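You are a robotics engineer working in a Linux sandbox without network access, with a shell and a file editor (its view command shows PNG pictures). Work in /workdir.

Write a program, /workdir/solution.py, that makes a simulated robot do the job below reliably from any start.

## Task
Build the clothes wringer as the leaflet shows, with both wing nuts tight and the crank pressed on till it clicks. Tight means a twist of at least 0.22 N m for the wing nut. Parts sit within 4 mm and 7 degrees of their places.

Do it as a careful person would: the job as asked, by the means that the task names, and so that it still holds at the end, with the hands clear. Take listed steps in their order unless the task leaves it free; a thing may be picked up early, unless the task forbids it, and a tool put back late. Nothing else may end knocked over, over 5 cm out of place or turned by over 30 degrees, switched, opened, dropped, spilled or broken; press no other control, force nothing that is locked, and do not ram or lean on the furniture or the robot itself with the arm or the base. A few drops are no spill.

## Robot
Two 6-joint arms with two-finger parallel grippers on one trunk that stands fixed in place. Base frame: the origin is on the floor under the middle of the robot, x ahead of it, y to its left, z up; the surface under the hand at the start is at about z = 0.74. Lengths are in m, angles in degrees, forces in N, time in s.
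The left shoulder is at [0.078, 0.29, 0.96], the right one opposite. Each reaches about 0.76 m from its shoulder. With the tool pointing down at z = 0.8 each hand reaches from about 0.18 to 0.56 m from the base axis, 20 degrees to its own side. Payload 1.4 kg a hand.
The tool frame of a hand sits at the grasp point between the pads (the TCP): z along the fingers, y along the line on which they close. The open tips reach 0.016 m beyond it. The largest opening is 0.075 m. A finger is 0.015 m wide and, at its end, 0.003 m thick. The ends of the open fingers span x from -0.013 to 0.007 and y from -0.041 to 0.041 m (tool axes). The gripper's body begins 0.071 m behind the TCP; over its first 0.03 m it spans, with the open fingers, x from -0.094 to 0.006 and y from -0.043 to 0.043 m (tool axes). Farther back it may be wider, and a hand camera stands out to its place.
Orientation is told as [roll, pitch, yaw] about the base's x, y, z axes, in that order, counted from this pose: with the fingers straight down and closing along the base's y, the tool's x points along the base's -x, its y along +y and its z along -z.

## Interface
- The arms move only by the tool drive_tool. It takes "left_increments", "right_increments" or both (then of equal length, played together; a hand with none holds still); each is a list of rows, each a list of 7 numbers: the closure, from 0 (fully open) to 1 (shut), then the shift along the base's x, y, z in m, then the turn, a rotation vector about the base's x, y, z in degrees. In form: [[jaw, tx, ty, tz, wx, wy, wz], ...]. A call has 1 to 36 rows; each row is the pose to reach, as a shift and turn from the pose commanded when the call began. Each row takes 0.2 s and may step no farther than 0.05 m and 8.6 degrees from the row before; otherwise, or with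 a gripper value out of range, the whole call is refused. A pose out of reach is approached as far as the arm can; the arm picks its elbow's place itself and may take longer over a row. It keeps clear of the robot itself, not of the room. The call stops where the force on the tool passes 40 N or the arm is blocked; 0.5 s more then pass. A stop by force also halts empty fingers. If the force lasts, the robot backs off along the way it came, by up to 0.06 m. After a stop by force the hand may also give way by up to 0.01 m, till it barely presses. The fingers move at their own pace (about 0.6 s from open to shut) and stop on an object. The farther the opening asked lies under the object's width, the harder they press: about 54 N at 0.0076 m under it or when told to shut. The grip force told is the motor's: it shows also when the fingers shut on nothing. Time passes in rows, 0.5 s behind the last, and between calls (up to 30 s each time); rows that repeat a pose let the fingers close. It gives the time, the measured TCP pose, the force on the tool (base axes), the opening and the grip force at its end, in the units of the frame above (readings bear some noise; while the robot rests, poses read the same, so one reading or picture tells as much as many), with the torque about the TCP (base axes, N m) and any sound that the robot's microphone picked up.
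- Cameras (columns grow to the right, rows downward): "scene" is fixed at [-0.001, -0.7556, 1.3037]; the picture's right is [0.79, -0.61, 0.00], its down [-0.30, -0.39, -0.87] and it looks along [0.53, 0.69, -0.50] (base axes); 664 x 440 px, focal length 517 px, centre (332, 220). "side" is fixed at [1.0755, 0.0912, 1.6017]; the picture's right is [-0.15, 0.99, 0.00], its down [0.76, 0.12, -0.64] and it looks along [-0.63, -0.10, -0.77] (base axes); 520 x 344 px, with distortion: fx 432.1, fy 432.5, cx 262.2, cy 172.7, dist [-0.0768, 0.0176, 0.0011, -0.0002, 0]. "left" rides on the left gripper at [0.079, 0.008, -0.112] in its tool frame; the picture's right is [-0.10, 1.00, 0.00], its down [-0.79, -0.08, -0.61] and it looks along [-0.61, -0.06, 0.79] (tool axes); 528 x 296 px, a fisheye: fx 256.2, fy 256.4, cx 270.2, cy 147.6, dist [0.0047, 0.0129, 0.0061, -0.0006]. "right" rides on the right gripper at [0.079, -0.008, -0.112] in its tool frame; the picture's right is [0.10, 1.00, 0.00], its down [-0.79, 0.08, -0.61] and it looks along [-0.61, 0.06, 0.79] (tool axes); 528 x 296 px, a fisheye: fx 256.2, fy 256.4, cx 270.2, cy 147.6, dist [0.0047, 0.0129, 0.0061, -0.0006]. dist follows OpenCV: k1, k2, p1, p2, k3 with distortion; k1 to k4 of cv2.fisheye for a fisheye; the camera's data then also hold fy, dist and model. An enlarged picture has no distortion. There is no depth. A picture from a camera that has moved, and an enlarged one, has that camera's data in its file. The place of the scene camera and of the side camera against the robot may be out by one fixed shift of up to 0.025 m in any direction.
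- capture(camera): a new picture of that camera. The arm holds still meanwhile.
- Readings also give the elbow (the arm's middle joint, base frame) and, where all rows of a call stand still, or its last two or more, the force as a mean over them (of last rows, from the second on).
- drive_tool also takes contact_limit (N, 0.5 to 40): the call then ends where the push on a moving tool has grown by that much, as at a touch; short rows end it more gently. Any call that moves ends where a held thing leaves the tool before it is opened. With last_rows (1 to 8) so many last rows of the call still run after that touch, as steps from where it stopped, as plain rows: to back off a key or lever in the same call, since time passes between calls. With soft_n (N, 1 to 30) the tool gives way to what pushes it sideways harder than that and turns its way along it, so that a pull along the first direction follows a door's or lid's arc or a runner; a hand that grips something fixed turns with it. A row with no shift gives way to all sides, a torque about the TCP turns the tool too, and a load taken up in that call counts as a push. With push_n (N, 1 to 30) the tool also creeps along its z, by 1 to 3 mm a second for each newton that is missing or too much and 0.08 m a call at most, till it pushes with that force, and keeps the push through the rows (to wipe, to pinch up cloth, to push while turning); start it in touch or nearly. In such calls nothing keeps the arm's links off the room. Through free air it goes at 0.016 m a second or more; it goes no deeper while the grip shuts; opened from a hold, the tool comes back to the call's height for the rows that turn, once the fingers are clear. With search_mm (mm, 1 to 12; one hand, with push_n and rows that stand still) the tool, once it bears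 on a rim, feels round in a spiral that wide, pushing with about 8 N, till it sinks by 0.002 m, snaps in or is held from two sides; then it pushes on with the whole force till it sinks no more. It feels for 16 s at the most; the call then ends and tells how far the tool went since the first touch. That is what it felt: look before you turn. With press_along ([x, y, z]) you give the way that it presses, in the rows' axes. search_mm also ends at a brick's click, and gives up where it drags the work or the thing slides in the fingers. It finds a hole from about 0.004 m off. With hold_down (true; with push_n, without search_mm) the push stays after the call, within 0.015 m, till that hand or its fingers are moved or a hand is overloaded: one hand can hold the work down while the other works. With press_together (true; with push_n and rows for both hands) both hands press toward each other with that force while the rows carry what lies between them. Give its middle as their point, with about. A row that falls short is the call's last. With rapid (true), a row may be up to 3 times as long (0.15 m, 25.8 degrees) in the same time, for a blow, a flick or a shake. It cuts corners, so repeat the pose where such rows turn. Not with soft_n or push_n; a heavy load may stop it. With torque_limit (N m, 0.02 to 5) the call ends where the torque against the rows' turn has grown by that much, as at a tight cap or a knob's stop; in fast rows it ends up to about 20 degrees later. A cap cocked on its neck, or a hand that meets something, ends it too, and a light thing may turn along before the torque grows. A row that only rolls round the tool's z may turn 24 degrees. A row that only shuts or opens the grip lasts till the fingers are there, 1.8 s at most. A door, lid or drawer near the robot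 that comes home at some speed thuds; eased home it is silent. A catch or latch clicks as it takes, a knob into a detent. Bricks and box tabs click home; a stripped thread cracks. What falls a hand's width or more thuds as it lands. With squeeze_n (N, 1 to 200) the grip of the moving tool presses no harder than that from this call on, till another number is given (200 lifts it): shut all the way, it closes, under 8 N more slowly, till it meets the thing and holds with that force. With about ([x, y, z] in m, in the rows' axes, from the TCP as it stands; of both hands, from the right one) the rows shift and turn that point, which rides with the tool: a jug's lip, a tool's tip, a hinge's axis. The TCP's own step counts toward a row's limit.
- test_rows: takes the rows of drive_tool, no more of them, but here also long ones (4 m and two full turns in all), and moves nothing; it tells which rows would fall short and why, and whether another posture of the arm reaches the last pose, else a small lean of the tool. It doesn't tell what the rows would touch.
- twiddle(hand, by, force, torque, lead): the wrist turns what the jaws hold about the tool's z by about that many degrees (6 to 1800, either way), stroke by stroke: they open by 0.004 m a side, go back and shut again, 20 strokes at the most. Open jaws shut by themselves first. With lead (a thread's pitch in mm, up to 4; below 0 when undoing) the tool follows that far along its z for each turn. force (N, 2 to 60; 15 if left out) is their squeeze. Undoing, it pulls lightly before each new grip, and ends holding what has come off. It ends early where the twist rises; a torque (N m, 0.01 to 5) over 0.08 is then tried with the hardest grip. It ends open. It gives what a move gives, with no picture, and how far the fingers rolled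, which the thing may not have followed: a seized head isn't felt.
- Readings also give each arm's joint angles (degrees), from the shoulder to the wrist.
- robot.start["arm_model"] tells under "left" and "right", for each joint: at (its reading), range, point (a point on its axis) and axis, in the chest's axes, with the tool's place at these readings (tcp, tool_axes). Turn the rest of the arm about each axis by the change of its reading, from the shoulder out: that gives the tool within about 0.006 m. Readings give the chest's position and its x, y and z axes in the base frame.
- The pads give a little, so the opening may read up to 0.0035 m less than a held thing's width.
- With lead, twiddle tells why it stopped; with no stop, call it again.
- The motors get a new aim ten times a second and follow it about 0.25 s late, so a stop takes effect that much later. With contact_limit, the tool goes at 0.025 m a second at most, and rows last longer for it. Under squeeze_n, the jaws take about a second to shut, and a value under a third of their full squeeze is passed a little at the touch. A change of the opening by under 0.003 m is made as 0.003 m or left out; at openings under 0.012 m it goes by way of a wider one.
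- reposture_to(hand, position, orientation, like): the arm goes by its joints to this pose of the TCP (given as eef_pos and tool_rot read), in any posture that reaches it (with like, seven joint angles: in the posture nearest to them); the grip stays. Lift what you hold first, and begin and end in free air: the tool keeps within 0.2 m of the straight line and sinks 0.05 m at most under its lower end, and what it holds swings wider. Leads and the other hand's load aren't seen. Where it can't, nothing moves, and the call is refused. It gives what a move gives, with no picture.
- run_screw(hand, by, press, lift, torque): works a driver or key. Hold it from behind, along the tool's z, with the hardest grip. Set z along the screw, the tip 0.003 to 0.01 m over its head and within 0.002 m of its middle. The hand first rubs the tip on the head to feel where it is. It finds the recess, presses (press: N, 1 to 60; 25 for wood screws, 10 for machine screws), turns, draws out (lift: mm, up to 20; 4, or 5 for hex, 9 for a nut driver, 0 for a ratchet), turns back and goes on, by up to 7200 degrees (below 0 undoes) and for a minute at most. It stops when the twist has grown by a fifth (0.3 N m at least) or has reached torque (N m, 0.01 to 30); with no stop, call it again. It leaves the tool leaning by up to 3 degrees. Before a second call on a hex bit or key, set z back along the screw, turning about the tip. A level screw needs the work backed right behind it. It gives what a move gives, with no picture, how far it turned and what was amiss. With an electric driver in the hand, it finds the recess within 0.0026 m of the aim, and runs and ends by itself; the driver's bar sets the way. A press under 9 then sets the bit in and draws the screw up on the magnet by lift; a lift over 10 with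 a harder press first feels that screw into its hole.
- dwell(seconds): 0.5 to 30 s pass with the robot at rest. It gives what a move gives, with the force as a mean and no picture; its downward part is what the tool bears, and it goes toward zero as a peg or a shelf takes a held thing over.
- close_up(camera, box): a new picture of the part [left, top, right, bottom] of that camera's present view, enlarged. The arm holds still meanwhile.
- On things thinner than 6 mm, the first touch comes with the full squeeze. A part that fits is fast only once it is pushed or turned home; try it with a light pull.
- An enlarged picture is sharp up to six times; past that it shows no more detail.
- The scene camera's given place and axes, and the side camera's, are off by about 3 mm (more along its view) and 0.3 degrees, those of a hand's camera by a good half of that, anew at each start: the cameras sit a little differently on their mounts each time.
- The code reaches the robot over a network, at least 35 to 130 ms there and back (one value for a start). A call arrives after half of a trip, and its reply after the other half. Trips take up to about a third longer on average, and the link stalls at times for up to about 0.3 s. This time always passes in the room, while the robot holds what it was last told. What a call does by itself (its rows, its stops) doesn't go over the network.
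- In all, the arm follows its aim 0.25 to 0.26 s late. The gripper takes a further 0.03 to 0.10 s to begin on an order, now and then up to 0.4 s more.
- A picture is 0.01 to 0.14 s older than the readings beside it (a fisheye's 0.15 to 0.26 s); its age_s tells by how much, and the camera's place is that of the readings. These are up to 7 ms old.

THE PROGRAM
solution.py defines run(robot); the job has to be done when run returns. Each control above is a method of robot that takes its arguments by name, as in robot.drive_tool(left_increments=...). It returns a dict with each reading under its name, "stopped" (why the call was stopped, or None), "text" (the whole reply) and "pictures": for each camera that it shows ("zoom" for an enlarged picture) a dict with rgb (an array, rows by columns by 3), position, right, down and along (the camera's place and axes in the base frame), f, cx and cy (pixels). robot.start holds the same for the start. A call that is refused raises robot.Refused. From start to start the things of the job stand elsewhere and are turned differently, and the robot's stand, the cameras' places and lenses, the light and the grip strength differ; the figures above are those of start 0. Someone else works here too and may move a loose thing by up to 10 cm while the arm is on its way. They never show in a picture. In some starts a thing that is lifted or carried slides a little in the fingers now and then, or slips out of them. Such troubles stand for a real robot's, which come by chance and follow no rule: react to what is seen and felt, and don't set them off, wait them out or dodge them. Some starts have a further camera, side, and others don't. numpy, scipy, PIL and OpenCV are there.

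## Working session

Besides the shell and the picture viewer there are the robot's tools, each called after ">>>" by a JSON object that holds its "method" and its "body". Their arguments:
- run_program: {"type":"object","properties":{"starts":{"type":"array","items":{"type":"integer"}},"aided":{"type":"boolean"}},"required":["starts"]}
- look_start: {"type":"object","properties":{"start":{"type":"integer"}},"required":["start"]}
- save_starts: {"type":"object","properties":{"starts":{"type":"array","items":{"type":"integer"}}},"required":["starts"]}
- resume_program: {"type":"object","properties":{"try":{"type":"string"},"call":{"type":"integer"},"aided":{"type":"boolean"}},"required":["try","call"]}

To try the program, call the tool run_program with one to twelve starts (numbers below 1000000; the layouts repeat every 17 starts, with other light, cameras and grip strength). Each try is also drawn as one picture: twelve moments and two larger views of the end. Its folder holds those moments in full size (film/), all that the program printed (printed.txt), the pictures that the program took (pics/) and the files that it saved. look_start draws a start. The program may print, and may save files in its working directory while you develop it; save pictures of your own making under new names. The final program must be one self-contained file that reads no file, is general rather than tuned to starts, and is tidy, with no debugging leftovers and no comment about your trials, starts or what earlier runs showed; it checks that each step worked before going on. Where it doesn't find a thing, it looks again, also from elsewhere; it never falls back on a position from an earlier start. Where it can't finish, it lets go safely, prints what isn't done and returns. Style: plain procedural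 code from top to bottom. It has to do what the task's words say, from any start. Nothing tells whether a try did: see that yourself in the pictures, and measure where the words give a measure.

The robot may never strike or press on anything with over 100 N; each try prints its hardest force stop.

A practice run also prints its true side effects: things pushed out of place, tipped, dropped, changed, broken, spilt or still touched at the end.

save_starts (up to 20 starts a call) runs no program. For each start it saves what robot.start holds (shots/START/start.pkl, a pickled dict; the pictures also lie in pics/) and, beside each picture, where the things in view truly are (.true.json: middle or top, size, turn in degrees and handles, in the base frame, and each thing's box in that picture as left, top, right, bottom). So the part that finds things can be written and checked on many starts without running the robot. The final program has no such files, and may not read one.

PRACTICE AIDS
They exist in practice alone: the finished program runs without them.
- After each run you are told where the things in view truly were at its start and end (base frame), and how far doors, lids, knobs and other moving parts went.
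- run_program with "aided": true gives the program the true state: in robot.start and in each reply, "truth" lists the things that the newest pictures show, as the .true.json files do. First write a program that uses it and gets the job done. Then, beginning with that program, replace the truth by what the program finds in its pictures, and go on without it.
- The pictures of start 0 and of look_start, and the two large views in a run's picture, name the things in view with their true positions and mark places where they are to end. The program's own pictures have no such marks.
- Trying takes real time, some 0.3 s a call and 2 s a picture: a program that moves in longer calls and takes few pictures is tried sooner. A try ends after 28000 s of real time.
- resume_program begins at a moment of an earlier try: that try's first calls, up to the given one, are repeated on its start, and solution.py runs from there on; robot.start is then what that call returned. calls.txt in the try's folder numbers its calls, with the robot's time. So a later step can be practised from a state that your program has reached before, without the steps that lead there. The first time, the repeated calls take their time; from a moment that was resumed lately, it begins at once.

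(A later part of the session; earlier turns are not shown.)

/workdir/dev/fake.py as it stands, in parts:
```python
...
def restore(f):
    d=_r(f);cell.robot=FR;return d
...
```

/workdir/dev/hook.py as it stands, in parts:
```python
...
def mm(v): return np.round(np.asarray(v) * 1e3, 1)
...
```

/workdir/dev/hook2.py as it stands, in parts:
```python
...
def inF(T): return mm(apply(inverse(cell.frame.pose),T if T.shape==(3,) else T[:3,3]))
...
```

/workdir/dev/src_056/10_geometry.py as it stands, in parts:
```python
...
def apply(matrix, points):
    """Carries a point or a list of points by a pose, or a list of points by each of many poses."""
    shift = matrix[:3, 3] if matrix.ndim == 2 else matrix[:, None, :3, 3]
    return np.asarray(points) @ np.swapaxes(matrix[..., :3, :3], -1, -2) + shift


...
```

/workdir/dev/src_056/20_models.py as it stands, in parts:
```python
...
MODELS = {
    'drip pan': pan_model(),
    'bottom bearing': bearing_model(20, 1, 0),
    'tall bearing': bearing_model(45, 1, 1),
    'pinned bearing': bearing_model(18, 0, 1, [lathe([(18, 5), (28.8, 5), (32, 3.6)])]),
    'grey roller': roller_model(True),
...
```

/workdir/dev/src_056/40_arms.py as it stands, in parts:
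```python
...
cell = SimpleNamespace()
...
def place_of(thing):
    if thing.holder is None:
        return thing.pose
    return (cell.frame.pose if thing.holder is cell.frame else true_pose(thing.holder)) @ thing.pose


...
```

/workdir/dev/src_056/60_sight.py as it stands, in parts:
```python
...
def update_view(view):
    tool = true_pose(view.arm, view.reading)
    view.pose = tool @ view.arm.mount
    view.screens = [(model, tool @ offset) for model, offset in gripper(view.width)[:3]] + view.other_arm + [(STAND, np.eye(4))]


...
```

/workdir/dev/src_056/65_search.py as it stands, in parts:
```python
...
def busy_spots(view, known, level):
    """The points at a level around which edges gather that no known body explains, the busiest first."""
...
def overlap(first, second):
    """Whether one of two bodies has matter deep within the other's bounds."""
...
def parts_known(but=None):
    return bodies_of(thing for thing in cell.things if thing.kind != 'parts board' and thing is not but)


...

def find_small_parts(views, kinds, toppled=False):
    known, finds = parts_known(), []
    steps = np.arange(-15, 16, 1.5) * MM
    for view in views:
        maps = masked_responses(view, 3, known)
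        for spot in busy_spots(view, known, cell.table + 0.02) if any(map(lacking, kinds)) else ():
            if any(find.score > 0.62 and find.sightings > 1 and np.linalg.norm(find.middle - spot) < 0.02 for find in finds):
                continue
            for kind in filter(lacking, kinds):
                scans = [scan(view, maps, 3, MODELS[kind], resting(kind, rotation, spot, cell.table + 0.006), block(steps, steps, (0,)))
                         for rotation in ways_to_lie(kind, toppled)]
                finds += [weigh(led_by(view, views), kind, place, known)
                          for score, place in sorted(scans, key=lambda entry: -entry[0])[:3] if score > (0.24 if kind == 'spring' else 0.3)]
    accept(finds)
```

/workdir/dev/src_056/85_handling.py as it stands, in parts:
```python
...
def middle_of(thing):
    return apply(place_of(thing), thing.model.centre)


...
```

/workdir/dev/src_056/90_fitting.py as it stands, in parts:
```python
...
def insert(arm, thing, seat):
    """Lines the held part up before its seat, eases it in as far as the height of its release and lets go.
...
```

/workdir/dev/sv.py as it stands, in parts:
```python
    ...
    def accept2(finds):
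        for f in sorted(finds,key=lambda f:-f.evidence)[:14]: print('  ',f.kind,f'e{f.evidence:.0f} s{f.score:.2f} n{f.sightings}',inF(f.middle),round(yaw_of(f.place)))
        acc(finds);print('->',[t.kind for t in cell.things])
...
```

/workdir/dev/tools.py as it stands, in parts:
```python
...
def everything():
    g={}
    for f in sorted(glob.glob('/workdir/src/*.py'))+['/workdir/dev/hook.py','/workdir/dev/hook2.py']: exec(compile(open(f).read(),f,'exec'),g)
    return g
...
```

```bash
cd /workdir; cat dev/hook.py dev/hook2.py dev/tools.py dev/ov.py
```

```text
# ================= DEV HOOK (not part of the final program)
import sys, os, pickle, time, io, json, traceback
np.set_printoptions(suppress=True, precision=2, linewidth=200)
DEV = SimpleNamespace(calls=0, t=0.0, n=0, pending=None, truth={}, t0=time.time(), quiet=False)
_NAMED = {id(m): k for k, m in {**MODELS, 'FRAME': FRAME, 'HAND': HAND, 'CAMERA': CAMERA, 'STAND': STAND, 'WRIST': WRIST, 'FOREARM': FOREARM, 'LEAFLET': LEAFLET, 'F1': FINGERS[1], 'F-1': FINGERS[-1]}.items()}
_BYNAME = {**MODELS, 'FRAME': FRAME, 'HAND': HAND, 'CAMERA': CAMERA, 'STAND': STAND, 'WRIST': WRIST, 'FOREARM': FOREARM, 'LEAFLET': LEAFLET, 'F1': FINGERS[1], 'F-1': FINGERS[-1]}
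class _P(pickle.Pickler):
    def persistent_id(self, o):
        if o is vars(cell).get('mishaps'): return 'none'
        if isinstance(o, Proxy): return 'robot'
        if isinstance(o, np.ndarray) and o.ndim == 3 and o.dtype == np.float32: return 'none'
        if isinstance(o, np.ndarray) and o.shape == (296, 528, 3): return 'lens'
        return _NAMED.get(id(o))
class _U(pickle.Unpickler):
    def persistent_load(self, k): return np.zeros((296, 528, 3), np.uint8) if k == 'lens' else _BYNAME.get(k)
def dump(o, f):
    with open(f, 'wb') as h: _P(h).dump(o)
def undump(f): return _U(open(f, 'rb')).load()
def restore(f):
    d = undump(f); vars(cell).clear(); vars(cell).update(d['cell']); vars(cell).pop('mishaps', None)
    for a in cell.arms: vars(a).setdefault('tried', []); vars(a).setdefault('thrusts', []); vars(a).setdefault('sent', a.command)
    for t in cell.things: vars(t).setdefault('borne', 0.0); vars(t).setdefault('home', t.pose); vars(t).setdefault('spins', np.zeros(12)); vars(t).setdefault('as_taken', t.pose)
    vars(cell).setdefault('sounds', ''); vars(cell).setdefault('mishaps', (RuntimeError, ValueError, IndexError))
    vars(cell).setdefault('lost', {k: [] for k in MODELS})
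    for v in d.get('views', []):
        v.tones = cv2.GaussianBlur(np.log(v.rgb.astype(np.float32) + 25), (0, 0), 0.7); v.responses = {}
    return d
def fresh_seats():
    old = cell.seats; cell.seats = leaflet_seats()
    for a, b in zip(old, cell.seats): vars(b).update({k: v for k, v in vars(a).items() if k in ('part', 'done', 'goal', 'height', 'aside')})
def log(*a): print(f'[{DEV.calls} {DEV.t:.0f}s]', *a)
def mm(v): return np.round(np.asarray(v) * 1e3, 1)
def rel(a, b):
    s, w = difference(a, b); return f'{mm(s)} {np.round(w, 1)}'
TIME_CAP = 3000
class TimeUp(Exception): pass
class Proxy:
    def __init__(s, r): s.r = r; s.start = r.start; s.Refused = r.Refused
    def __getattr__(s, name):
        def f(**k):
            r = getattr(s.r, name)(**k); DEV.calls += 1; DEV.t = r.get('time_s', DEV.t); DEV.reply = r
            if DEV.t > TIME_CAP: raise TimeUp()
            if r.get('truth'): DEV.truth = r['truth']
            if r.get('stopped'): log('STOPPED', r['stopped'])
            for line in r.get('text', '').split('\n'):
                if any(w in line.lower() for w in ('sound', 'heard', 'click', 'thud', 'crack', 'out of reach')): log('SOUND', line[:200])
            return r
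        return f
def draw(view, bodies, text=''):
    im = view.rgb[:, :, ::-1].copy()
    for k, (m, p) in enumerate(bodies):
        i = visible_edges(view, m, p, [b for j, b in enumerate(bodies) if j != k], most=700)
        for u, v in project(view, apply(p, m.points[i])): cv2.circle(im, (int(u * 16), int(v * 16)), 10, ((0, 255, 255), (255, 0, 255), (255, 255, 0), (0, 255, 0))[k % 4], -1, cv2.LINE_AA, 4)
    cv2.putText(im, text, (3, im.shape[0] - 6), 0, .5, (0, 0, 255), 1)
    return im
def flush_view():
    if DEV.pending is not None:
        n, view = DEV.pending; DEV.pending = None
        cv2.imwrite(f'ov/{n:04d}.jpg', draw(view, bodies_of(cell.things), f'{n} {view.arm.name}'), [1, 88])
def _wrap(name, before=None, after=None):
    if name not in globals(): return
    f = globals()[name]
    def g(*a, **k):
        if before: before(*a, **k)
        r = f(*a, **k)
        if after: after(r, *a, **k)
        return r
    globals()[name] = g
def _snapped(view, *a, **k):
    DEV.pending = (DEV.calls, view); dump(dict(cell=vars(cell), views=[view]), f'st/{DEV.calls:04d}.pkl')
def _fitted(fit, view, thing, *a, **k):
    if not DEV.quiet: log(' fit', view.arm.name[0], thing.kind, f'{fit.score:.2f} n{fit.count:.0f} x{fit.twist @ fit.weight @ fit.twist:.0f} e{fit.evidence:.0f}' + ('' if fit.doubt is cell.doubt else ' BOLD'), mm(fit.twist[:3]), np.round(np.degrees(fit.twist[3:]), 1))
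def checkpoint(tag):
    flush_view(); dump(dict(cell=vars(cell), calls=DEV.calls), f'st/ck{DEV.calls:04d}.pkl'); log('== CK', tag, f'wall {time.time() - DEV.t0:.0f} cpu {time.process_time():.0f}')
def hooks():
    _wrap('snap', lambda *a, **k: flush_view(), _snapped)
    _wrap('drive', lambda *a, **k: flush_view())
    _wrap('fit_in', None, _fitted)
    _wrap('settle', None, lambda r, arm, target, *a, **k: log(' settle', arm.name[0], rel(true_pose(arm), target)))
    if 'more_hooks' in globals(): more_hooks()
_run = globals().get('run')
def run(robot):
    sys.stdout = open('out.txt', 'w', buffering=1); os.makedirs('ov', exist_ok=True); os.makedirs('st', exist_ok=True)
    hooks(); robot = Proxy(robot)
    try:
        if RESUME:
            d = restore(RESUME); cell.robot = robot; cell.mishaps += (robot.Refused,); fresh_seats(); DEV.calls = d.get('calls') or int(RESUME[-8:-4])
        globals().get('experiment', _run)(robot)
    except Exception:
        traceback.print_exc(file=sys.stdout)
    flush_view(); log('END', f'wall {time.time() - DEV.t0:.0f} cpu {time.process_time():.0f}')
def say(T):
    z=T[:3,2];return f'tilt{np.degrees(np.arccos(-z[2])):.0f} yaw{np.degrees(np.arctan2(z[1],z[0])):.0f}'
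def inF(T): return mm(apply(inverse(cell.frame.pose),T if T.shape==(3,) else T[:3,3]))
def tilt_of(thing,seat):
    return np.round(min((difference(inverse(cell.frame.pose)@place_of(thing),seat.place@y)[1] for y in symmetries(thing.kind)),key=np.linalg.norm),1)
def vs_truth(thing):
    T=DEV.truth if isinstance(DEV.truth,list) else DEV.truth.get('things',[])
    C=[np.array(t['centre']) for t in T if t['name'].split()[-1]==thing.kind.split()[-1]];F=[np.array(t['centre']) for t in T if 'frame' in t['name']]
    if F: DEV.F=F[0]
    if not C or not hasattr(DEV,'F'): return ''
    m=middle_of(thing)-middle_of(cell.frame)+DEV.F;return 'err'+str(mm(min((m-c for c in C),key=np.linalg.norm)))
def more_hooks():
    _wrap('take',lambda arm,thing,grip:log('TAKE',arm.name[0],thing.kind,inF(middle_of(thing)),f'w{grip.widths[0]*1e3:.0f}',say(place_of(thing)@grip.poses[0]),mm(apply(grip.poses[0],PAD_SPOT))),
          lambda r,arm,thing,grip:log(' took',f'{arm.width*1e3:.1f}',vs_truth(thing),rel(inverse(thing.pose),grip.poses[0])) if r else log(' REPLAN'))
    _wrap('set_down',lambda arm,thing,place:log('SETDOWN',inF(place),say(place@inverse(thing.pose))))
    _wrap('pass_on',lambda arm,thing,place,grip:log('PASS',mm(place[:3,3]),difference(place,np.eye(4))[1],say(place@inverse(thing.pose))))
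    _wrap('insert',lambda arm,thing,seat:log('INSERT',arm.name[0],thing.kind,mm(seat.place[:3,3]),f'h{seat.height*1e3:.0f}',say(cell.frame.pose@seat.goal@inverse(thing.pose))),
          lambda r,arm,thing,seat,*a:log(' ended at',mm(thing.pose[:3,3]),difference(thing.pose,np.eye(4))[1]))
    _wrap('measure',None,lambda r,cams,thing,seat,level,*a:cams and log(' M',''.join(c.name[0] for c in cams),'' if thing.kind in r else 'UNSEEN','' if 'frame' in r else 'NOFRAME',f'L{level*1e3:.0f}',inF(place_of(thing)),tilt_of(thing,seat),'v',np.round([vagueness(seat,doubt_against_frame(thing,p)) for p in site_points(seat,level)],1),vs_truth(thing),'F',np.round(thing.holder.force) if thing.holder in cell.arms else ''))
    _wrap('survey',None,lambda r:(log('survey lacks',[k for k in SMALL_PARTS+LARGE_PARTS+('parts board',) if lacking(k)]),checkpoint('survey')))
    _wrap('fill',None,lambda r,seat:checkpoint(seat.kind))
    _wrap('swing',None,lambda r,arm,nut,h,**k:arm.opening==0 and log('  swing',round(h),round(heading_of(arm),1),mm(arm.width),arm.force,arm.torque))
    _wrap('stroke',lambda arm,nut,end:log(' STROKE',mm(nut.pose[:3,3]),round(yaw_of(place_of(nut))),rel(true_pose(arm),swing_pose(nut,heading_of(arm))),round(heading_of(arm))))
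    _wrap('sits',None,lambda r,seat,cams:log(' sits',r,mm(offsets(seat.part,seat,0)).tolist()))
    _wrap('push',None,lambda r,arm,p,f:log('  push',arm.name[0],np.round(np.linalg.norm(f)),inF(apply(true_pose(arm),FINGERTIPS)),arm.force))
    _wrap('touch',None,lambda r,arm,*a:log('TOUCH',arm.name[0],say(true_pose(arm)),inF(apply(true_pose(arm),FINGERTIPS))))
    _wrap('search',lambda k:lacking(k) and log('SEARCH',k))
    _wrap('rub',lambda arm,thing,seat,r:log(' RUB',mm(r)))
    _wrap('post_camera',None,lambda r,arm,*a:log(' post',arm.name[0],r,inF(eye_of(arm))))
    for name in ('recover','put_away','find_shaft','let_go_'): _wrap(name,lambda *a,name=name:log(name.upper()))
    _wrap('drive',None,_driven)
    _wrap('route',None,lambda r,arm,goal,worst=0:r is None and worst>1000 and dump(dict(cell=vars(cell),goal=goal,arm=arm),('st' if os.path.isdir('st') else '/tmp')+f'/noway{DEV.calls:04d}.pkl'))
    _wrap('start_thread',None,lambda r,arm,*a:log(' caught',r,arm.force,arm.torque))
def _driven(r,arm,commands,*a,**k):
    if os.path.isdir('st') and not r:
        caller=[f.name for f in traceback.extract_stack(limit=7) if f.name in('settle','follow')]
        if caller and len(commands)>2:
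            with open('sag.txt','a') as h: print(caller[-1],arm.side,sum(t.borne for t in held_by(arm)),*np.round(np.r_[arm.joints,joints_for(arm,arm.command),arm.play,arm.sag],3),file=h)
import sys,os,json,glob,pickle,time
def load(*names):
    g={}
    for n in names: exec(compile(open(glob.glob(f'/workdir/src/{n}*.py')[0]).read(),n,'exec'),g)
    return g
import numpy as np,cv2
def pic(run,n):
    f=glob.glob('/workdir/runs/%03d_*/pics/%03d_*.png'%(run,n))[0]
    d=json.load(open(f[:-3]+'json'));d['rgb']=cv2.imread(f)[:,:,::-1].copy();return d
def overlay(G,view,bodies,scale=1.5,screens=(),cols=((0,255,255),(255,0,255),(0,0,255),(255,255,0)),text=''):
    im=cv2.resize(view.rgb[:,:,::-1],None,fx=scale,fy=scale,interpolation=cv2.INTER_CUBIC)
    for k,(m,p) in enumerate(bodies):
        i=G['visible_edges'](view,m,p,list(screens)+[b for j,b in enumerate(bodies) if j!=k],most=3000)
        px=(G['project'](view,G['apply'](p,m.points[i]))+.5)*scale-.5
        for u,v in px: cv2.circle(im,(int(u*16),int(v*16)),12,cols[k%len(cols)],-1,cv2.LINE_AA,4)
    cv2.putText(im,text,(3,14),0,.5,(0,255,0),1)
    return im
def tile(ims,n,out='/workdir/v/s.png'):
    H=max(i.shape[0] for i in ims);W=max(i.shape[1] for i in ims)
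    ims=[cv2.copyMakeBorder(i,0,H-i.shape[0],0,W-i.shape[1],0) for i in ims]
    while len(ims)%n: ims.append(np.zeros_like(ims[0]))
    cv2.imwrite(out,np.vstack([np.hstack(ims[i:i+n]) for i in range(0,len(ims),n)]))
def truth(s):
    T={}
    for f in glob.glob(f'/workdir/shots/{s}/pics/*.true.json'):
        for t in json.load(open(f))['things']: T[(t['name'],tuple(t['centre']))]=t
    return list(T.values())
def everything():
    g={}
    for f in sorted(glob.glob('/workdir/src/*.py'))+['/workdir/dev/hook.py','/workdir/dev/hook2.py']: exec(compile(open(f).read(),f,'exec'),g)
    return g
def rundir(r): return sorted(glob.glob('/workdir/runs/%s*'%r))[-1]
# ov.py RUN ncols scale n n1-n2 ... (prefix r: raw picture; f: film) -> v/s.png
import sys;sys.path.insert(0,'/workdir/dev')
from tools import *
d=rundir(sys.argv[1] if sys.argv[1]!='last' else '');nc=int(sys.argv[2]);sc=float(sys.argv[3]);ims=[];G=None
have=sorted(int(os.path.basename(f)[:4]) for f in glob.glob(d+'/ov/*.jpg'))
for a in sys.argv[4:]:
    if a[0]=='f': ims.append(cv2.imread(sorted(glob.glob(d+'/film/*'))[int(a[1:])]));continue
    raw=a[0]=='r';a=a.lstrip('r');lo,hi=(map(int,a.split('-')) if '-' in a else (int(a),int(a)))
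    for n in have:
        if lo<=n<=hi:
            if raw:
                G=G or everything();im=G['undump'](d+'/st/%04d.pkl'%n)['views'][0].rgb[:,:,::-1].copy();cv2.putText(im,str(n),(3,14),0,.5,(0,0,255),1)
            else: im=cv2.imread(d+'/ov/%04d.jpg'%n)
            ims.append(im)
tile([cv2.resize(i,None,fx=sc,fy=sc,interpolation=cv2.INTER_AREA if sc<1 else cv2.INTER_CUBIC) for i in ims],nc)
```

```bash
cd /workdir; head -16 runs/056_start108/out.txt | cut -c1-160; sed -n 76,84p runs/056_start108/out.txt | cut -c1-160; ls runs/056_start108/ov | head -14 | tr '\n' ' '; python3 dev/ov.py 056_start108 3 0.8 20-38 570
```

```text
[7 10s]  fit l frame 0.75 n156 x2 e51 [ 8.6 17.5 12.3] [-2.7  0.3  2. ]
[10 16s]  fit l frame 0.80 n186 x1 e70 [-4.6 -5.2  1.6] [-1.5 -0.3 -0.6]
[16 26s]  fit r frame 0.75 n175 x2 e57 [ 6.1  5.6 -2.2] [0.7 1.6 0.8]
[18 29s]  fit r frame 0.77 n198 x2 e69 [ 3.7 -5.   4.4] [ 0.1 -0.4  1. ]
[21 36s]  fit l frame 0.75 n125 x1 e41 [-2.   4.5 -0. ] [ 0.8  0.1 -0.2]
[24 42s]  fit l frame 0.79 n42 x2 e15 [-7.   0.9 -2. ] [0.2 0.  0. ]
[26 44s]  fit l frame 0.71 n207 x1 e60 [ 0.4 -1.  -0.3] [ 0.4 -0.  -0.6]
[28 46s]  fit l frame 0.69 n113 x6 e29 [ 1.1 -1.4  3.3] [-0.2 -0.2  0.3]
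[31 53s]  fit r frame 0.71 n59 x0 e17 [-0.6  1.  -0.9] [-0.4  0.1  0.1]
[33 56s]  fit r frame 0.68 n13 x0 e3 [-1.1  0.2 -0.4] [ 0.1 -0.   0. ]
[35 58s]  fit r frame 0.78 n210 x1 e75 [-1.3  1.   1.5] [0.3 0.2 0. ]
[37 60s]  fit r frame 0.75 n210 x1 e69 [ 1.  -1.1  3.3] [ 0.  -0.5 -0.2]
[38 63s] SEARCH spring
[40 97s]  fit r frame 0.72 n127 x2 e37 [-0.7 -3.9  1.8] [-0.1 -0.4  0.2]
[42 100s]  fit r frame 0.72 n152 x2 e46 [ 2.2 -2.5 -1.4] [ 0.1  0.4 -0.1]
[44 120s]  fit r frame 0.78 n87 x0 e31 [0.4 0.3 1.7] [ 0.1 -0.2 -0.1]
[193 751s]  fit l frame 0.00 n0 x0 e-0 [0. 0. 0.] [0. 0. 0.]
[195 753s]  fit l frame 0.00 n0 x0 e-0 [0. 0. 0.] [0. 0. 0.]
[197 778s]  fit l frame 0.00 n0 x0 e-0 [0. 0. 0.] [0. 0. 0.]
[199 780s]  fit l frame 0.00 n0 x0 e-0 [0. 0. 0.] [0. 0. 0.]
[199 780s] survey lacks ['spring']
[199 780s] == CK survey wall 2363 cpu 543
[201 809s] TAKE r drip pan [   0.4 -238.4   17.5] w1 tilt40 yaw-0 [-49.6 -60.   16. ]
[204 814s]  fit r drip pan 0.77 n207 x4 e72 [-0.4  2.   1.6] [ 0.8  1.4 -0.1]
[206 816s]  fit r drip pan 0.81 n208 x3 e81 [3.9 0.7 0.2] [0.2 0.3 0.4]
0005.jpg 0007.jpg 0010.jpg 0014.jpg 0016.jpg 0018.jpg 0021.jpg 0024.jpg 0026.jpg 0028.jpg 0031.jpg 0033.jpg 0035.jpg 0037.jpg 
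```

View /workdir/v/s.png

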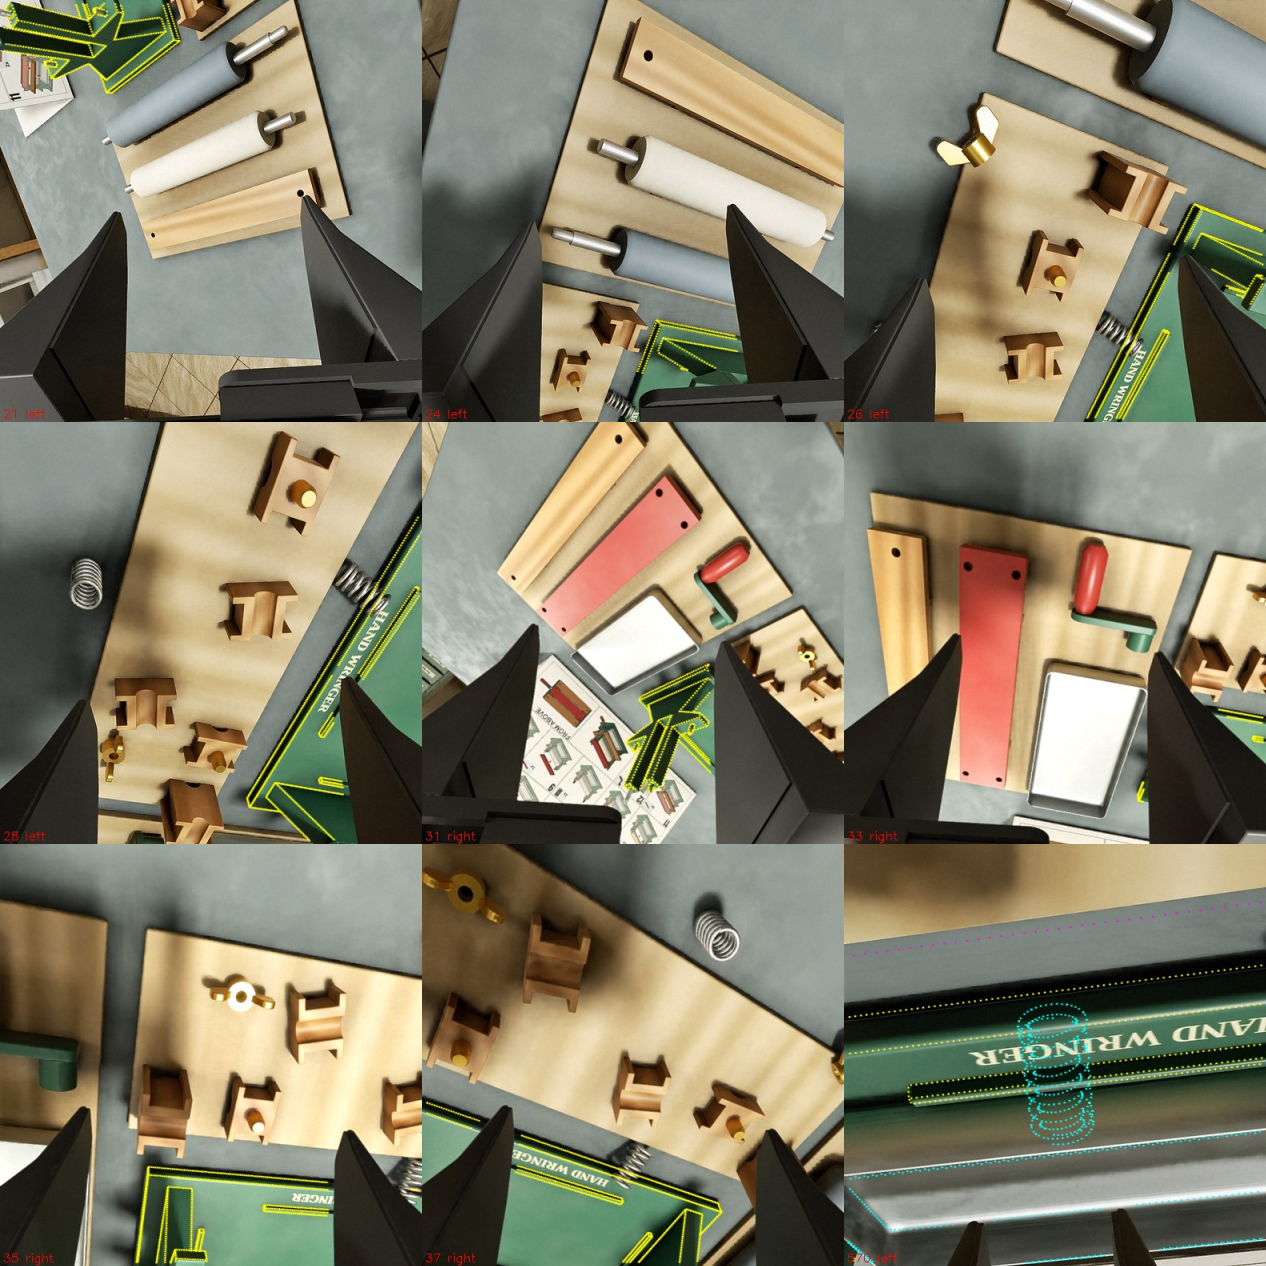

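```bash
cd /workdir; cat src/30_vision.py; ls runs | tr '\n' ' '; ls runs/056_start108/st | head -60 | tr '\n' ' '
```

```text
# ---------------------------------------------------------------- fitting models to pictures

MARGIN = 1.5 * MM


def make_view(picture):
    axes = np.column_stack([picture['right'], picture['down'], picture['along']])
    tones = cv2.GaussianBlur(np.log(picture['rgb'].astype(np.float32) + 25), (0, 0), 0.7)
    return SimpleNamespace(rgb=picture['rgb'], tones=tones, f=picture['f'], cx=picture['cx'], cy=picture['cy'],
                           pose=pose(picture['position'], Rotation.from_matrix(axes).as_matrix()),
                           screens=[], responses={})


def project(view, points):
    local = apply(inverse(view.pose), points)
    return local[..., :2] / np.maximum(local[..., 2:], 0.01) * view.f + (view.cx - 0.5, view.cy - 0.5)


def in_picture(view, pixels, border=4):
    return ((pixels > border) & (pixels < np.array(view.rgb.shape[1::-1]) - 1 - border)).all(-1)


def visible_edges(view, model, place, screens=(), most=500, anywhere=False):
    """Indices of the model's edge samples that the view shows; with anywhere, if nothing else were in the way.

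    Samples close beside the outline of a nearer body don't count, for that outline would be taken for them.
    """
    eye = apply(inverse(place), view.pose[:3, 3])
    rays = unit(eye - model.points)
    first, second = (rays * model.first).sum(1), (rays * model.second).sum(1)
    shown = np.where(model.sharp, np.maximum(first, second) > 0, first * second < 0)
    shown &= np.abs((rays * model.tangents).sum(1)) < 0.97
    index = np.flatnonzero(shown)
    if not anywhere:
        index = index[in_picture(view, project(view, apply(place, model.points[index])))]
    index = index[::len(index) // (2 * most) + 1]
    index = index[~hidden(model, eye, model.points[index])]
    for nearer, margin in () if anywhere else ((0, -0.15 * MM), (8 * MM, MARGIN)):
        points = apply(place, model.points[index] + nearer * rays[index])
        index = index[~screened(list(screens) + view.screens, view.pose[:3, 3], points, margin)]
    return index


def edge_pixels(view, points, tangents):
    """Where edge samples lie in the picture, and the edges' normals there."""
    pixels = project(view, points)
    ways = unit(project(view, points + 0.1 * MM * tangents) - pixels)
    return pixels, ways[..., ::-1] * (1, -1)


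def edge_slopes(view, points, normals, pivot):
    """How many pixels edge samples move along their normals for a shift of the pivot and a turn about it."""
    local = apply(inverse(view.pose), points)
    pull = np.column_stack([normals, -(normals * local[:, :2]).sum(1) / local[:, 2]])
    pull = pull * view.f / local[:, 2:] @ view.pose[:3, :3].T
    return np.hstack([pull, np.cross(points - pivot, pull)])


def edge_candidates(view, pixels, normals, reach):
    """The edges that cross each sample's normal: their offsets in pixels and their strengths from 0 to 1."""
    across = np.arange(-reach - 2, reach + 3)[None, :, None, None] * normals[:, None, None]
    along = np.arange(-4, 5, 2)[None, None, :, None] * (normals[:, ::-1] * (1, -1))[:, None, None]
    grid = (pixels[:, None, None] + across + along).astype(np.float32).reshape(len(pixels), -1, 2)
    strips = cv2.remap(view.tones, grid, None, cv2.INTER_LINEAR, borderMode=cv2.BORDER_REPLICATE)
    strips = strips.reshape(len(pixels), -1, 5, 3)
    steps = strips[:, 2:] - strips[:, :-2]
    mean = steps.mean(2)
    slope = np.sqrt((mean ** 2).mean(2))
    scatter = np.sqrt(((steps - mean[:, :, None]) ** 2).mean((2, 3)))
    before, here, after = slope[:, :-2], slope[:, 1:-1], slope[:, 2:]
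    offsets = np.arange(-reach, reach + 1) + ((after - before) / (4 * here - 2 * before - 2 * after + 1e-9)).clip(-1, 1)
    strengths = here ** 2 / (here ** 2 + 0.035 ** 2 + 2 * scatter[:, 1:-1] ** 2)
    return offsets, strengths * ((here >= before) & (here > after))


def refine(views, bodies, pivot, slack, reaches=(12, 5, 3), screens=()):
    """Moves rigidly joined bodies, a list of (model, pose), until their edges meet the pictures' edges.

    The slack is the 6 x 6 spread of the shift of the pivot and of the turn about it (radians) that is
    believed possible. Returns the motion, the share of the edges that were met and the information gained.
    """
    belief = np.linalg.inv(slack)
    total, information, met, seen = np.zeros(6), belief, 0.0, 0.0
    motion = np.eye(4)
    for reach in reaches:
        slopes, offsets, strengths, weights = [], [], [], []
        placed = [(model, motion @ place) for model, place in bodies]
        for view in views:
            for number, (model, place) in enumerate(placed):
                index = visible_edges(view, model, place, list(screens) + placed[:number] + placed[number + 1:])
                if len(index) < 3:
                    continue
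                points = apply(place, model.points[index])
                pixels, normals = edge_pixels(view, points, model.tangents[index] @ place[:3, :3].T)
                slopes.append(edge_slopes(view, points, normals, pivot + total[:3]))
                found = edge_candidates(view, pixels, normals, reach)
                offsets.append(found[0])
                strengths.append(found[1])
                weights.append((model.lengths[index] * view.f / apply(inverse(view.pose), points)[:, 2] / 8).clip(0, 1))
        if not slopes:
            return SimpleNamespace(motion=motion, score=0.0, count=0.0, information=0 * belief)
        slopes, offsets, strengths, weights = map(np.concatenate, (slopes, offsets, strengths, weights))
        step = np.zeros(6)
        for width in np.geomspace(max(reach / 2, 1.2), max(reach / 6, 1.0), 7):
            misses = offsets - (slopes @ step)[:, None]
            likely = strengths * np.exp(-0.5 * (misses / width) ** 2)
            trust = weights * likely.sum(1) / (likely.sum(1) + 0.25) / (2 * width) ** 2
            miss = (likely * misses).sum(1) / (likely.sum(1) + 1e-9)
            information = slopes.T * trust @ slopes + belief
            step += np.linalg.solve(information, slopes.T @ (trust * miss) - belief @ (total + step))
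        misses = offsets - (slopes @ step)[:, None]
        met, seen = weights @ (strengths * np.exp(-0.5 * (misses / 1.5) ** 2)).max(1), weights.sum()
        motion = moved(pose(pivot + total[:3]), step[:3], np.degrees(step[3:])) @ pose(-pivot - total[:3]) @ motion
        total += step
    return SimpleNamespace(motion=motion, score=met / seen, count=seen, information=information - belief)


def spread_of(shift, degrees, axes=np.eye(3)):
    """A 6 x 6 spread from the uncertainties along and about three axes."""
    result = np.zeros((6, 6))
    result[:3, :3] = axes * (np.ones(3) * shift) ** 2 @ axes.T
    result[3:, 3:] = axes * np.radians(np.ones(3) * degrees) ** 2 @ axes.T
    return result


def responses(view, shrink):
    """Maps of how clear an edge is near each pixel, for eight directions, on a smaller picture."""
    if shrink not in view.responses:
        small = cv2.resize(view.tones, None, fx=1 / shrink, fy=1 / shrink, interpolation=cv2.INTER_AREA)
        dx, dy = cv2.Sobel(small, cv2.CV_32F, 1, 0) / 4, cv2.Sobel(small, cv2.CV_32F, 0, 1) / 4
        xx, xy, yy = (dx * dx).mean(2), (dx * dy).mean(2), (dy * dy).mean(2)
        power = xx + yy
        clear = power / (power + 0.06 ** 2 + 0.7 * cv2.GaussianBlur(power, (0, 0), 2.5))
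        maps = []
        for angle in np.arange(8) * np.pi / 8:
            c, s = np.cos(angle), np.sin(angle)
            agree = (c * c * xx + 2 * c * s * xy + s * s * yy) / (power + 1e-9)
            layer = cv2.dilate((clear * agree ** 4).astype(np.float32), np.ones((2, 2)))
            maps.append(cv2.GaussianBlur(layer, (0, 0), 0.8))
        view.responses[shrink] = np.array(maps)
    return view.responses[shrink]


def slide_scores(view, points, tangents, reach, shrink):
    """How well edge samples fit for each shift across the picture of up to reach small pixels."""
    pixels, normals = edge_pixels(view, points, tangents)
    maps = responses(view, shrink)
    ways = np.round(np.arctan2(normals[:, 1], normals[:, 0]) * 8 / np.pi).astype(int) % 8
    cells = np.round((pixels + 0.5) / shrink).astype(int)
    steps = np.arange(-reach, reach + 1)
    rows = (cells[:, 1, None] + steps).clip(0, maps.shape[1] - 1)
    columns = (cells[:, 0, None] + steps).clip(0, maps.shape[2] - 1)
    return maps[ways[:, None, None], rows[:, :, None], columns[:, None, :]].mean(0)


def best_shifts(scores, count):
    """The highest separate peaks of a map of slide_scores, as (score, shift in small pixels)."""
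    rows, columns = np.nonzero(scores >= cv2.dilate(scores, np.ones((5, 5))))
    order = np.argsort(-scores[rows, columns])[:count]
    return [(scores[rows[k], columns[k]], np.array([columns[k], rows[k]]) - len(scores) // 2) for k in order]


def sideways(view, point, pixels):
    """The shift, square to the view, that moves a point by so many pixels."""
    return view.pose[:3, :2] @ pixels * apply(inverse(view.pose), point)[2] / view.f


def either_way(span, step):
    count = round(min(span / step, 4))
    return np.linspace(-span, span, 2 * count + 1) if count else [0]


def register(view, body, pivot, slack, screens=(), tries=3):
    """Like refine for one body in one view, where it may lie as far off as the slack allows.

    It tries out shifts across the picture together with the two other motions that warp the body's image most.
    """
    model, place = body
    index = visible_edges(view, model, place, screens)
    if len(index) < 10:
        return SimpleNamespace(motion=np.eye(4), score=0.0, count=0.0, information=0 * slack)
    index = index[::len(index) // 250 + 1]
    points, tangents = apply(place, model.points[index]), model.tangents[index] @ place[:3, :3].T
    across, sight = view.pose[:3, :2], unit(pivot - view.pose[:3, 3])
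    depth = max(0.05, apply(inverse(view.pose), pivot)[2])
    reach = min(120, 2 * np.sqrt(np.trace(across.T @ slack[:3, :3] @ across)) * view.f / depth)
    shrink = int(np.clip(reach / 20, 2, 4))
    others = np.column_stack([np.r_[sight, 0, 0, 0], np.eye(6)[:, 3:]])
    others = others @ np.linalg.cholesky(others.T @ slack @ others)
    normals = edge_pixels(view, points, tangents)[1]
    warps = edge_slopes(view, points, normals, pivot) @ others
    _, sizes, modes = np.linalg.svd(warps - normals @ np.linalg.lstsq(normals, warps, rcond=0.05)[0], full_matrices=False)
    steps = 1.5 * shrink * np.sqrt(len(points)) / sizes
    guesses = []
    for first in either_way(1.8, steps[0]):
        for second in either_way(1.5, steps[1]):
            twist = others @ (first * modes[0] + second * modes[1])
            start = moved(pose(pivot), twist[:3], np.degrees(twist[3:])) @ pose(-pivot)
            scores = slide_scores(view, apply(start, points), tangents @ start[:3, :3].T, int(reach / shrink) + 1, shrink)
            guesses += [(score, shifted(start, sideways(view, pivot, shift * shrink))) for score, shift in best_shifts(scores, tries)]
    fits = []
    for _, guess in sorted(guesses, key=lambda entry: -entry[0])[:tries]:
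        fit = refine([view], [(model, guess @ place)], apply(guess, pivot), slack, (5 * shrink, 3 * shrink, 4, 3), screens)
        fit.motion = fit.motion @ guess
        fits.append(fit)
    return max(fits, key=lambda fit: fit.score)
002_start0 003_start0 004_start0 005_start0 005_start6 006_start14 007_start1 008_start1 009_start1 010_start15 010_start2 010_start6 010_start7 010_start8 010_start9 011_start0 012_start0 013_start0 014_start0 015_start0 016_start0 017_start0 018_start0 019_start0 020_start0 021_start0 022_start0 023_start0 024_start0 025_start0 026_start0 027_start0 028_start0 029_start0 030_start0 031_start0 032_start0 033_start0 034_start0 035_start0 036_start0 037_start0 038_start2 038_start4 038_start9 039_start2 040_start2 041_start17 041_start18 041_start19 041_start23 041_start25 041_start26 042_start34 042_start35 042_start36 042_start37 042_start38 042_start39 042_start40 042_start41 042_start42 042_start43 043_start34 044_start34 045_start34 049_start61 049_start63 049_start66 049_start69 049_start70 049_start72 049_start76 049_start81 049_start82 049_start84 049_start90 049_start94 052_start102 052_start71 052_start74 052_start75 052_start79 052_start80 052_start83 052_start85 052_start88 052_start91 052_start92 052_start96 053_start101 053_start105 053_start107 053_start109 053_start111 053_start119 053_start86 053_start87 053_start89 053_start93 053_start97 053_start98 054_start74 054_start79 054_start83 054_start85 054_start86 054_start91 054_start93 054_start96 055_start97 056_start100 056_start103 056_start106 056_start108 056_start110 056_start112 056_start113 056_start114 056_start115 056_start118 056_start122 056_start99 0005.pkl 0007.pkl 0010.pkl 0014.pkl 0016.pkl 0018.pkl 0021.pkl 0024.pkl 0026.pkl 0028.pkl 0031.pkl 0033.pkl 0035.pkl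 0037.pkl 0040.pkl 0042.pkl 0044.pkl 0046.pkl 0048.pkl 0050.pkl 0054.pkl 0056.pkl 0058.pkl 0060.pkl 0063.pkl 0065.pkl 0067.pkl 0069.pkl 0072.pkl 0074.pkl 0077.pkl 0079.pkl 0082.pkl 0084.pkl 0087.pkl 0089.pkl 0091.pkl 0093.pkl 0096.pkl 0098.pkl 0100.pkl 0102.pkl 0106.pkl 0108.pkl 0112.pkl 0114.pkl 0116.pkl 0118.pkl 0121.pkl 0123.pkl 0126.pkl 0128.pkl 0131.pkl 0133.pkl 0135.pkl 0137.pkl 0140.pkl 0142.pkl 0144.pkl 0146.pkl 
```

```bash
cd /workdir; cat > dev/u1.py <<'E'
import sys;sys.path.insert(0,'/workdir/dev')
from tools import *
g=everything();globals().update(g)
R='/workdir/runs/056_start108/st/'
ns=[int(a) for a in sys.argv[1:]] or [26,28,35,37]
views=[restore(R+'%04d.pkl'%n)['views'][0] for n in ns]
restore(R+'0040.pkl')
for v in views:
    v.arm=cell.arms[v.arm.name=='right'];update_view(v)
print([(t.kind,inF(middle_of(t))) for t in cell.things])
F=[]
def w(views,kind,place,known,in_line=True,_w=g['weigh']):
    f=_w(views,kind,place,known,in_line)
    if kind=='spring' and np.linalg.norm(inF(f.middle)[:2]-(-88,49))<30:
        print(ns[[v is views[0] for v in globals()['views']].index(True)],'from',inF(apply(place,MODELS[kind].centre)),np.round(place[:3,2],2),'->',inF(f.middle),np.round(f.place[:3,2],2),f'e{f.evidence:.0f} s{f.score:.2f} n{f.sightings}',f.reds,'low',mm(apply(f.place,MODELS[kind].corners)[:,2].min()-cell.table),
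          [t.kind for t in cell.things if overlap((MODELS[kind],f.place),(t.model,place_of(t)))]);F.append((views[0],f))
    return f
g['weigh']=w
for v in views: print([inF(s)[:2].round() for s in busy_spots(v,parts_known(),cell.table+.02)])
g['find_small_parts'](views,['spring'])
print([(t.kind,inF(middle_of(t))) for t in cell.things if t.kind=='spring'])
E
python3 dev/u1.py; python3 dev/u1.py 40 42
```

```text
[('frame', array([ -0. ,  -0. , 103.4])), ('parts board', array([-164.6,    6.3,    4. ])), ('drip pan', array([   0.7, -239.1,   17.9])), ('cream roller', array([-59. , 299.8,  26.7])), ('grey roller', array([-62.9, 219.5,  30.8])), ('crank', array([-177.6, -237.8,   21.6])), ('bridge', array([ -60. , -346.7,   24.2])), ('feed board', array([-59.7, 378.2,  22.3])), ('feed board', array([ -59.8, -429.9,   23.9])), ('bottom bearing', array([-193.6,  -62.7,   18.9])), ('bottom bearing', array([-146.9,   19. ,   17.7])), ('tall bearing', array([-133.6, -146.2,   28.7])), ('wing nut', array([-201.9, -110.8,   17.2])), ('pinned bearing', array([-133.8,  -88.5,   22.5])), ('pinned bearing', array([-158.3,   85.4,   24.2])), ('spring', array([-246.9,    6.6,   16.4])), ('tall bearing', array([-134.5,  148. ,   29.4]))]
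[array([-230.,  144.]), array([-102.,   58.]), array([-228.,  128.]), array([-74.,  35.]), array([-195.,   43.]), array([-169.,  210.]), array([-161.,  199.]), array([-94., 120.]), array([-208.,   97.])]
[array([-103.,   50.]), array([-74.,  23.]), array([-235.,   30.]), array([-218.,   32.]), array([-203.,  -26.]), array([-72., -27.]), array([-96., 108.])]
[array([-101.,   35.]), array([ -55., -165.]), array([-237., -155.]), array([  -9., -165.]), array([-148., -182.]), array([-227., -187.]), array([-116., -216.]), array([-160., -146.]), array([-166., -201.]), array([-168., -240.]), array([-197., -238.]), array([-182., -151.])]
[array([-228.,  127.]), array([-102.,   39.]), array([-224.,  -37.]), array([-137., -111.]), array([-200.,  -34.]), array([-217.,  -80.]), array([-203.,  -86.]), array([-71.,  -6.]), array([-231.,  -80.])]
26 from [-104.9   56.9   21.1] [-0.73  0.42  0.53] -> [-104.9   56.9   21.1] [-0.73  0.42  0.53] e-4 s0.00 n0 [np.float32(4.6110406)] low 6.0 []
26 from [-106.4   58.5   21.1] [-0.73  0.42  0.53] -> [-106.4   58.5   21.1] [-0.73  0.42  0.53] e-4 s0.00 n0 [np.float32(4.5769267)] low 6.0 []
26 from [-106.4   58.5   21.1] [-0.73  0.42  0.53] -> [-106.4   58.5   21.1] [-0.73  0.42  0.53] e-7 s0.00 n0 [np.float32(5.1289315)] low 6.0 []
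26 from [-88.5  47.6  14.2] [ 0.87 -0.5   0.  ] -> [-88.5  47.6  14.2] [ 0.87 -0.5   0.  ] e-2 s0.00 n0 [np.float32(4.421017)] low 6.0 []
26 from [-88.5  49.1  21.1] [ 0.85 -0.    0.53] -> [-88.5  49.1  21.1] [ 0.85 -0.    0.53] e-4 s0.00 n0 [np.float32(4.862253)] low 6.0 []
26 from [-85.6  43.1  21.1] [ 0.82 -0.22  0.53] -> [-85.6  43.1  21.1] [ 0.82 -0.22  0.53] e-1 s0.00 n0 [np.float32(4.763062)] low 6.0 []
28 from [-107.7   54.2   21.1] [-0.82  0.22  0.53] -> [-107.7   54.2   21.1] [-0.82  0.22  0.53] e-6 s0.00 n0 [np.float32(5.325498)] low 6.0 []
28 from [-104.8   52.7   21.1] [-0.73  0.42  0.53] -> [-104.8   52.7   21.1] [-0.73  0.42  0.53] e0 s0.00 n0 [np.float32(4.4521847)] low 6.0 []
28 from [-101.7   54.1   21.1] [ 0.85 -0.    0.53] -> [-98.2  50.4  20.6] [0.78 0.04 0.63] e12 s0.47 n2 [np.float32(4.1878943), np.float32(4.630866), np.float32(4.7184), np.float32(4.8756633)] low 4.5 []
35 from [-99.2  39.4  21.1] [0.42 0.73 0.53] -> [-99.2  39.4  21.1] [0.42 0.73 0.53] e-4 s0.00 n0 [np.float32(4.3140864)] low 6.0 []
35 from [-105.3   33.5   21.1] [ 0.   -0.85  0.53] -> [-105.3   33.5   21.1] [ 0.   -0.85  0.53] e-5 s0.00 n0 [np.float32(4.414482)] low 6.0 []
35 from [-105.3   29.    21.1] [-0.22 -0.82  0.53] -> [-105.3   29.    21.1] [-0.22 -0.82  0.53] e-7 s0.00 n0 [np.float32(4.4359007)] low 6.0 []
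37 from [-106.2   40.3   21.1] [-0.22 -0.82  0.53] -> [-106.2   40.3   21.1] [-0.22 -0.82  0.53] e-8 s0.00 n0 [np.float32(4.7239947)] low 6.0 []
37 from [-104.7   40.3   21.1] [-0.22 -0.82  0.53] -> [-104.7   40.3   21.1] [-0.22 -0.82  0.53] e-8 s0.00 n0 [np.float32(4.8049545)] low 6.0 []
37 from [-104.6   41.8   21.1] [-0.22 -0.82  0.53] -> [-104.6   41.8   21.1] [-0.22 -0.82  0.53] e-9 s0.00 n0 [np.float32(5.0340962)] low 6.0 []
[('spring', array([-246.9,    6.6,   16.4]))]
[('frame', array([ -0. ,  -0. , 103.4])), ('parts board', array([-164.6,    6.3,    4. ])), ('drip pan', array([   0.7, -239.1,   17.9])), ('cream roller', array([-59. , 299.8,  26.7])), ('grey roller', array([-62.9, 219.5,  30.8])), ('crank', array([-177.6, -237.8,   21.6])), ('bridge', array([ -60. , -346.7,   24.2])), ('feed board', array([-59.7, 378.2,  22.3])), ('feed board', array([ -59.8, -429.9,   23.9])), ('bottom bearing', array([-193.6,  -62.7,   18.9])), ('bottom bearing', array([-146.9,   19. ,   17.7])), ('tall bearing', array([-133.6, -146.2,   28.7])), ('wing nut', array([-201.9, -110.8,   17.2])), ('pinned bearing', array([-133.8,  -88.5,   22.5])), ('pinned bearing', array([-158.3,   85.4,   24.2])), ('spring', array([-246.9,    6.6,   16.4])), ('tall bearing', array([-134.5,  148. ,   29.4]))]
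[array([-102.,   40.]), array([-71., -28.]), array([-234.,  -27.]), array([ -90., -144.]), array([-259.,   -0.]), array([-193.,   31.]), array([-246.,  -10.])]
[array([-223.,  123.]), array([-102.,   34.]), array([-224.,  -47.]), array([-237.,  -60.]), array([-205.,  -87.]), array([-189.,  -83.])]
40 from [-105.    44.6   21.1] [-0.22 -0.82  0.53] -> [-105.    44.6   21.1] [-0.22 -0.82  0.53] e-13 s0.00 n0 [np.float32(5.06196)] low 6.0 []
40 from [-100.5   43.    21.3] [0. 0. 1.] -> [-100.5   43.    21.3] [0. 0. 1.] e-7 s0.00 n0 [np.float32(4.8049912)] low 6.0 []
40 from [-100.4   47.5   21.1] [-0.85  0.    0.53] -> [-100.4   47.5   21.1] [-0.85  0.    0.53] e-9 s0.00 n0 [np.float32(5.2132554)] low 6.0 []
42 from [-105.4   34.5   21.1] [-0.22 -0.82  0.53] -> [-105.4   34.5   21.1] [-0.22 -0.82  0.53] e-7 s0.00 n0 [np.float32(4.5237427)] low 6.0 []
42 from [-105.4   36.    21.1] [-0.22 -0.82  0.53] -> [-105.4   36.    21.1] [-0.22 -0.82  0.53] e-7 s0.00 n0 [np.float32(4.7859225)] low 6.0 []
42 from [-105.4   33.    21.1] [-0.42 -0.73  0.53] -> [-105.4   33.    21.1] [-0.42 -0.73  0.53] e-8 s0.00 n0 [np.float32(4.6806965)] low 6.0 []
[('spring', array([-246.9,    6.6,   16.4]))]
```

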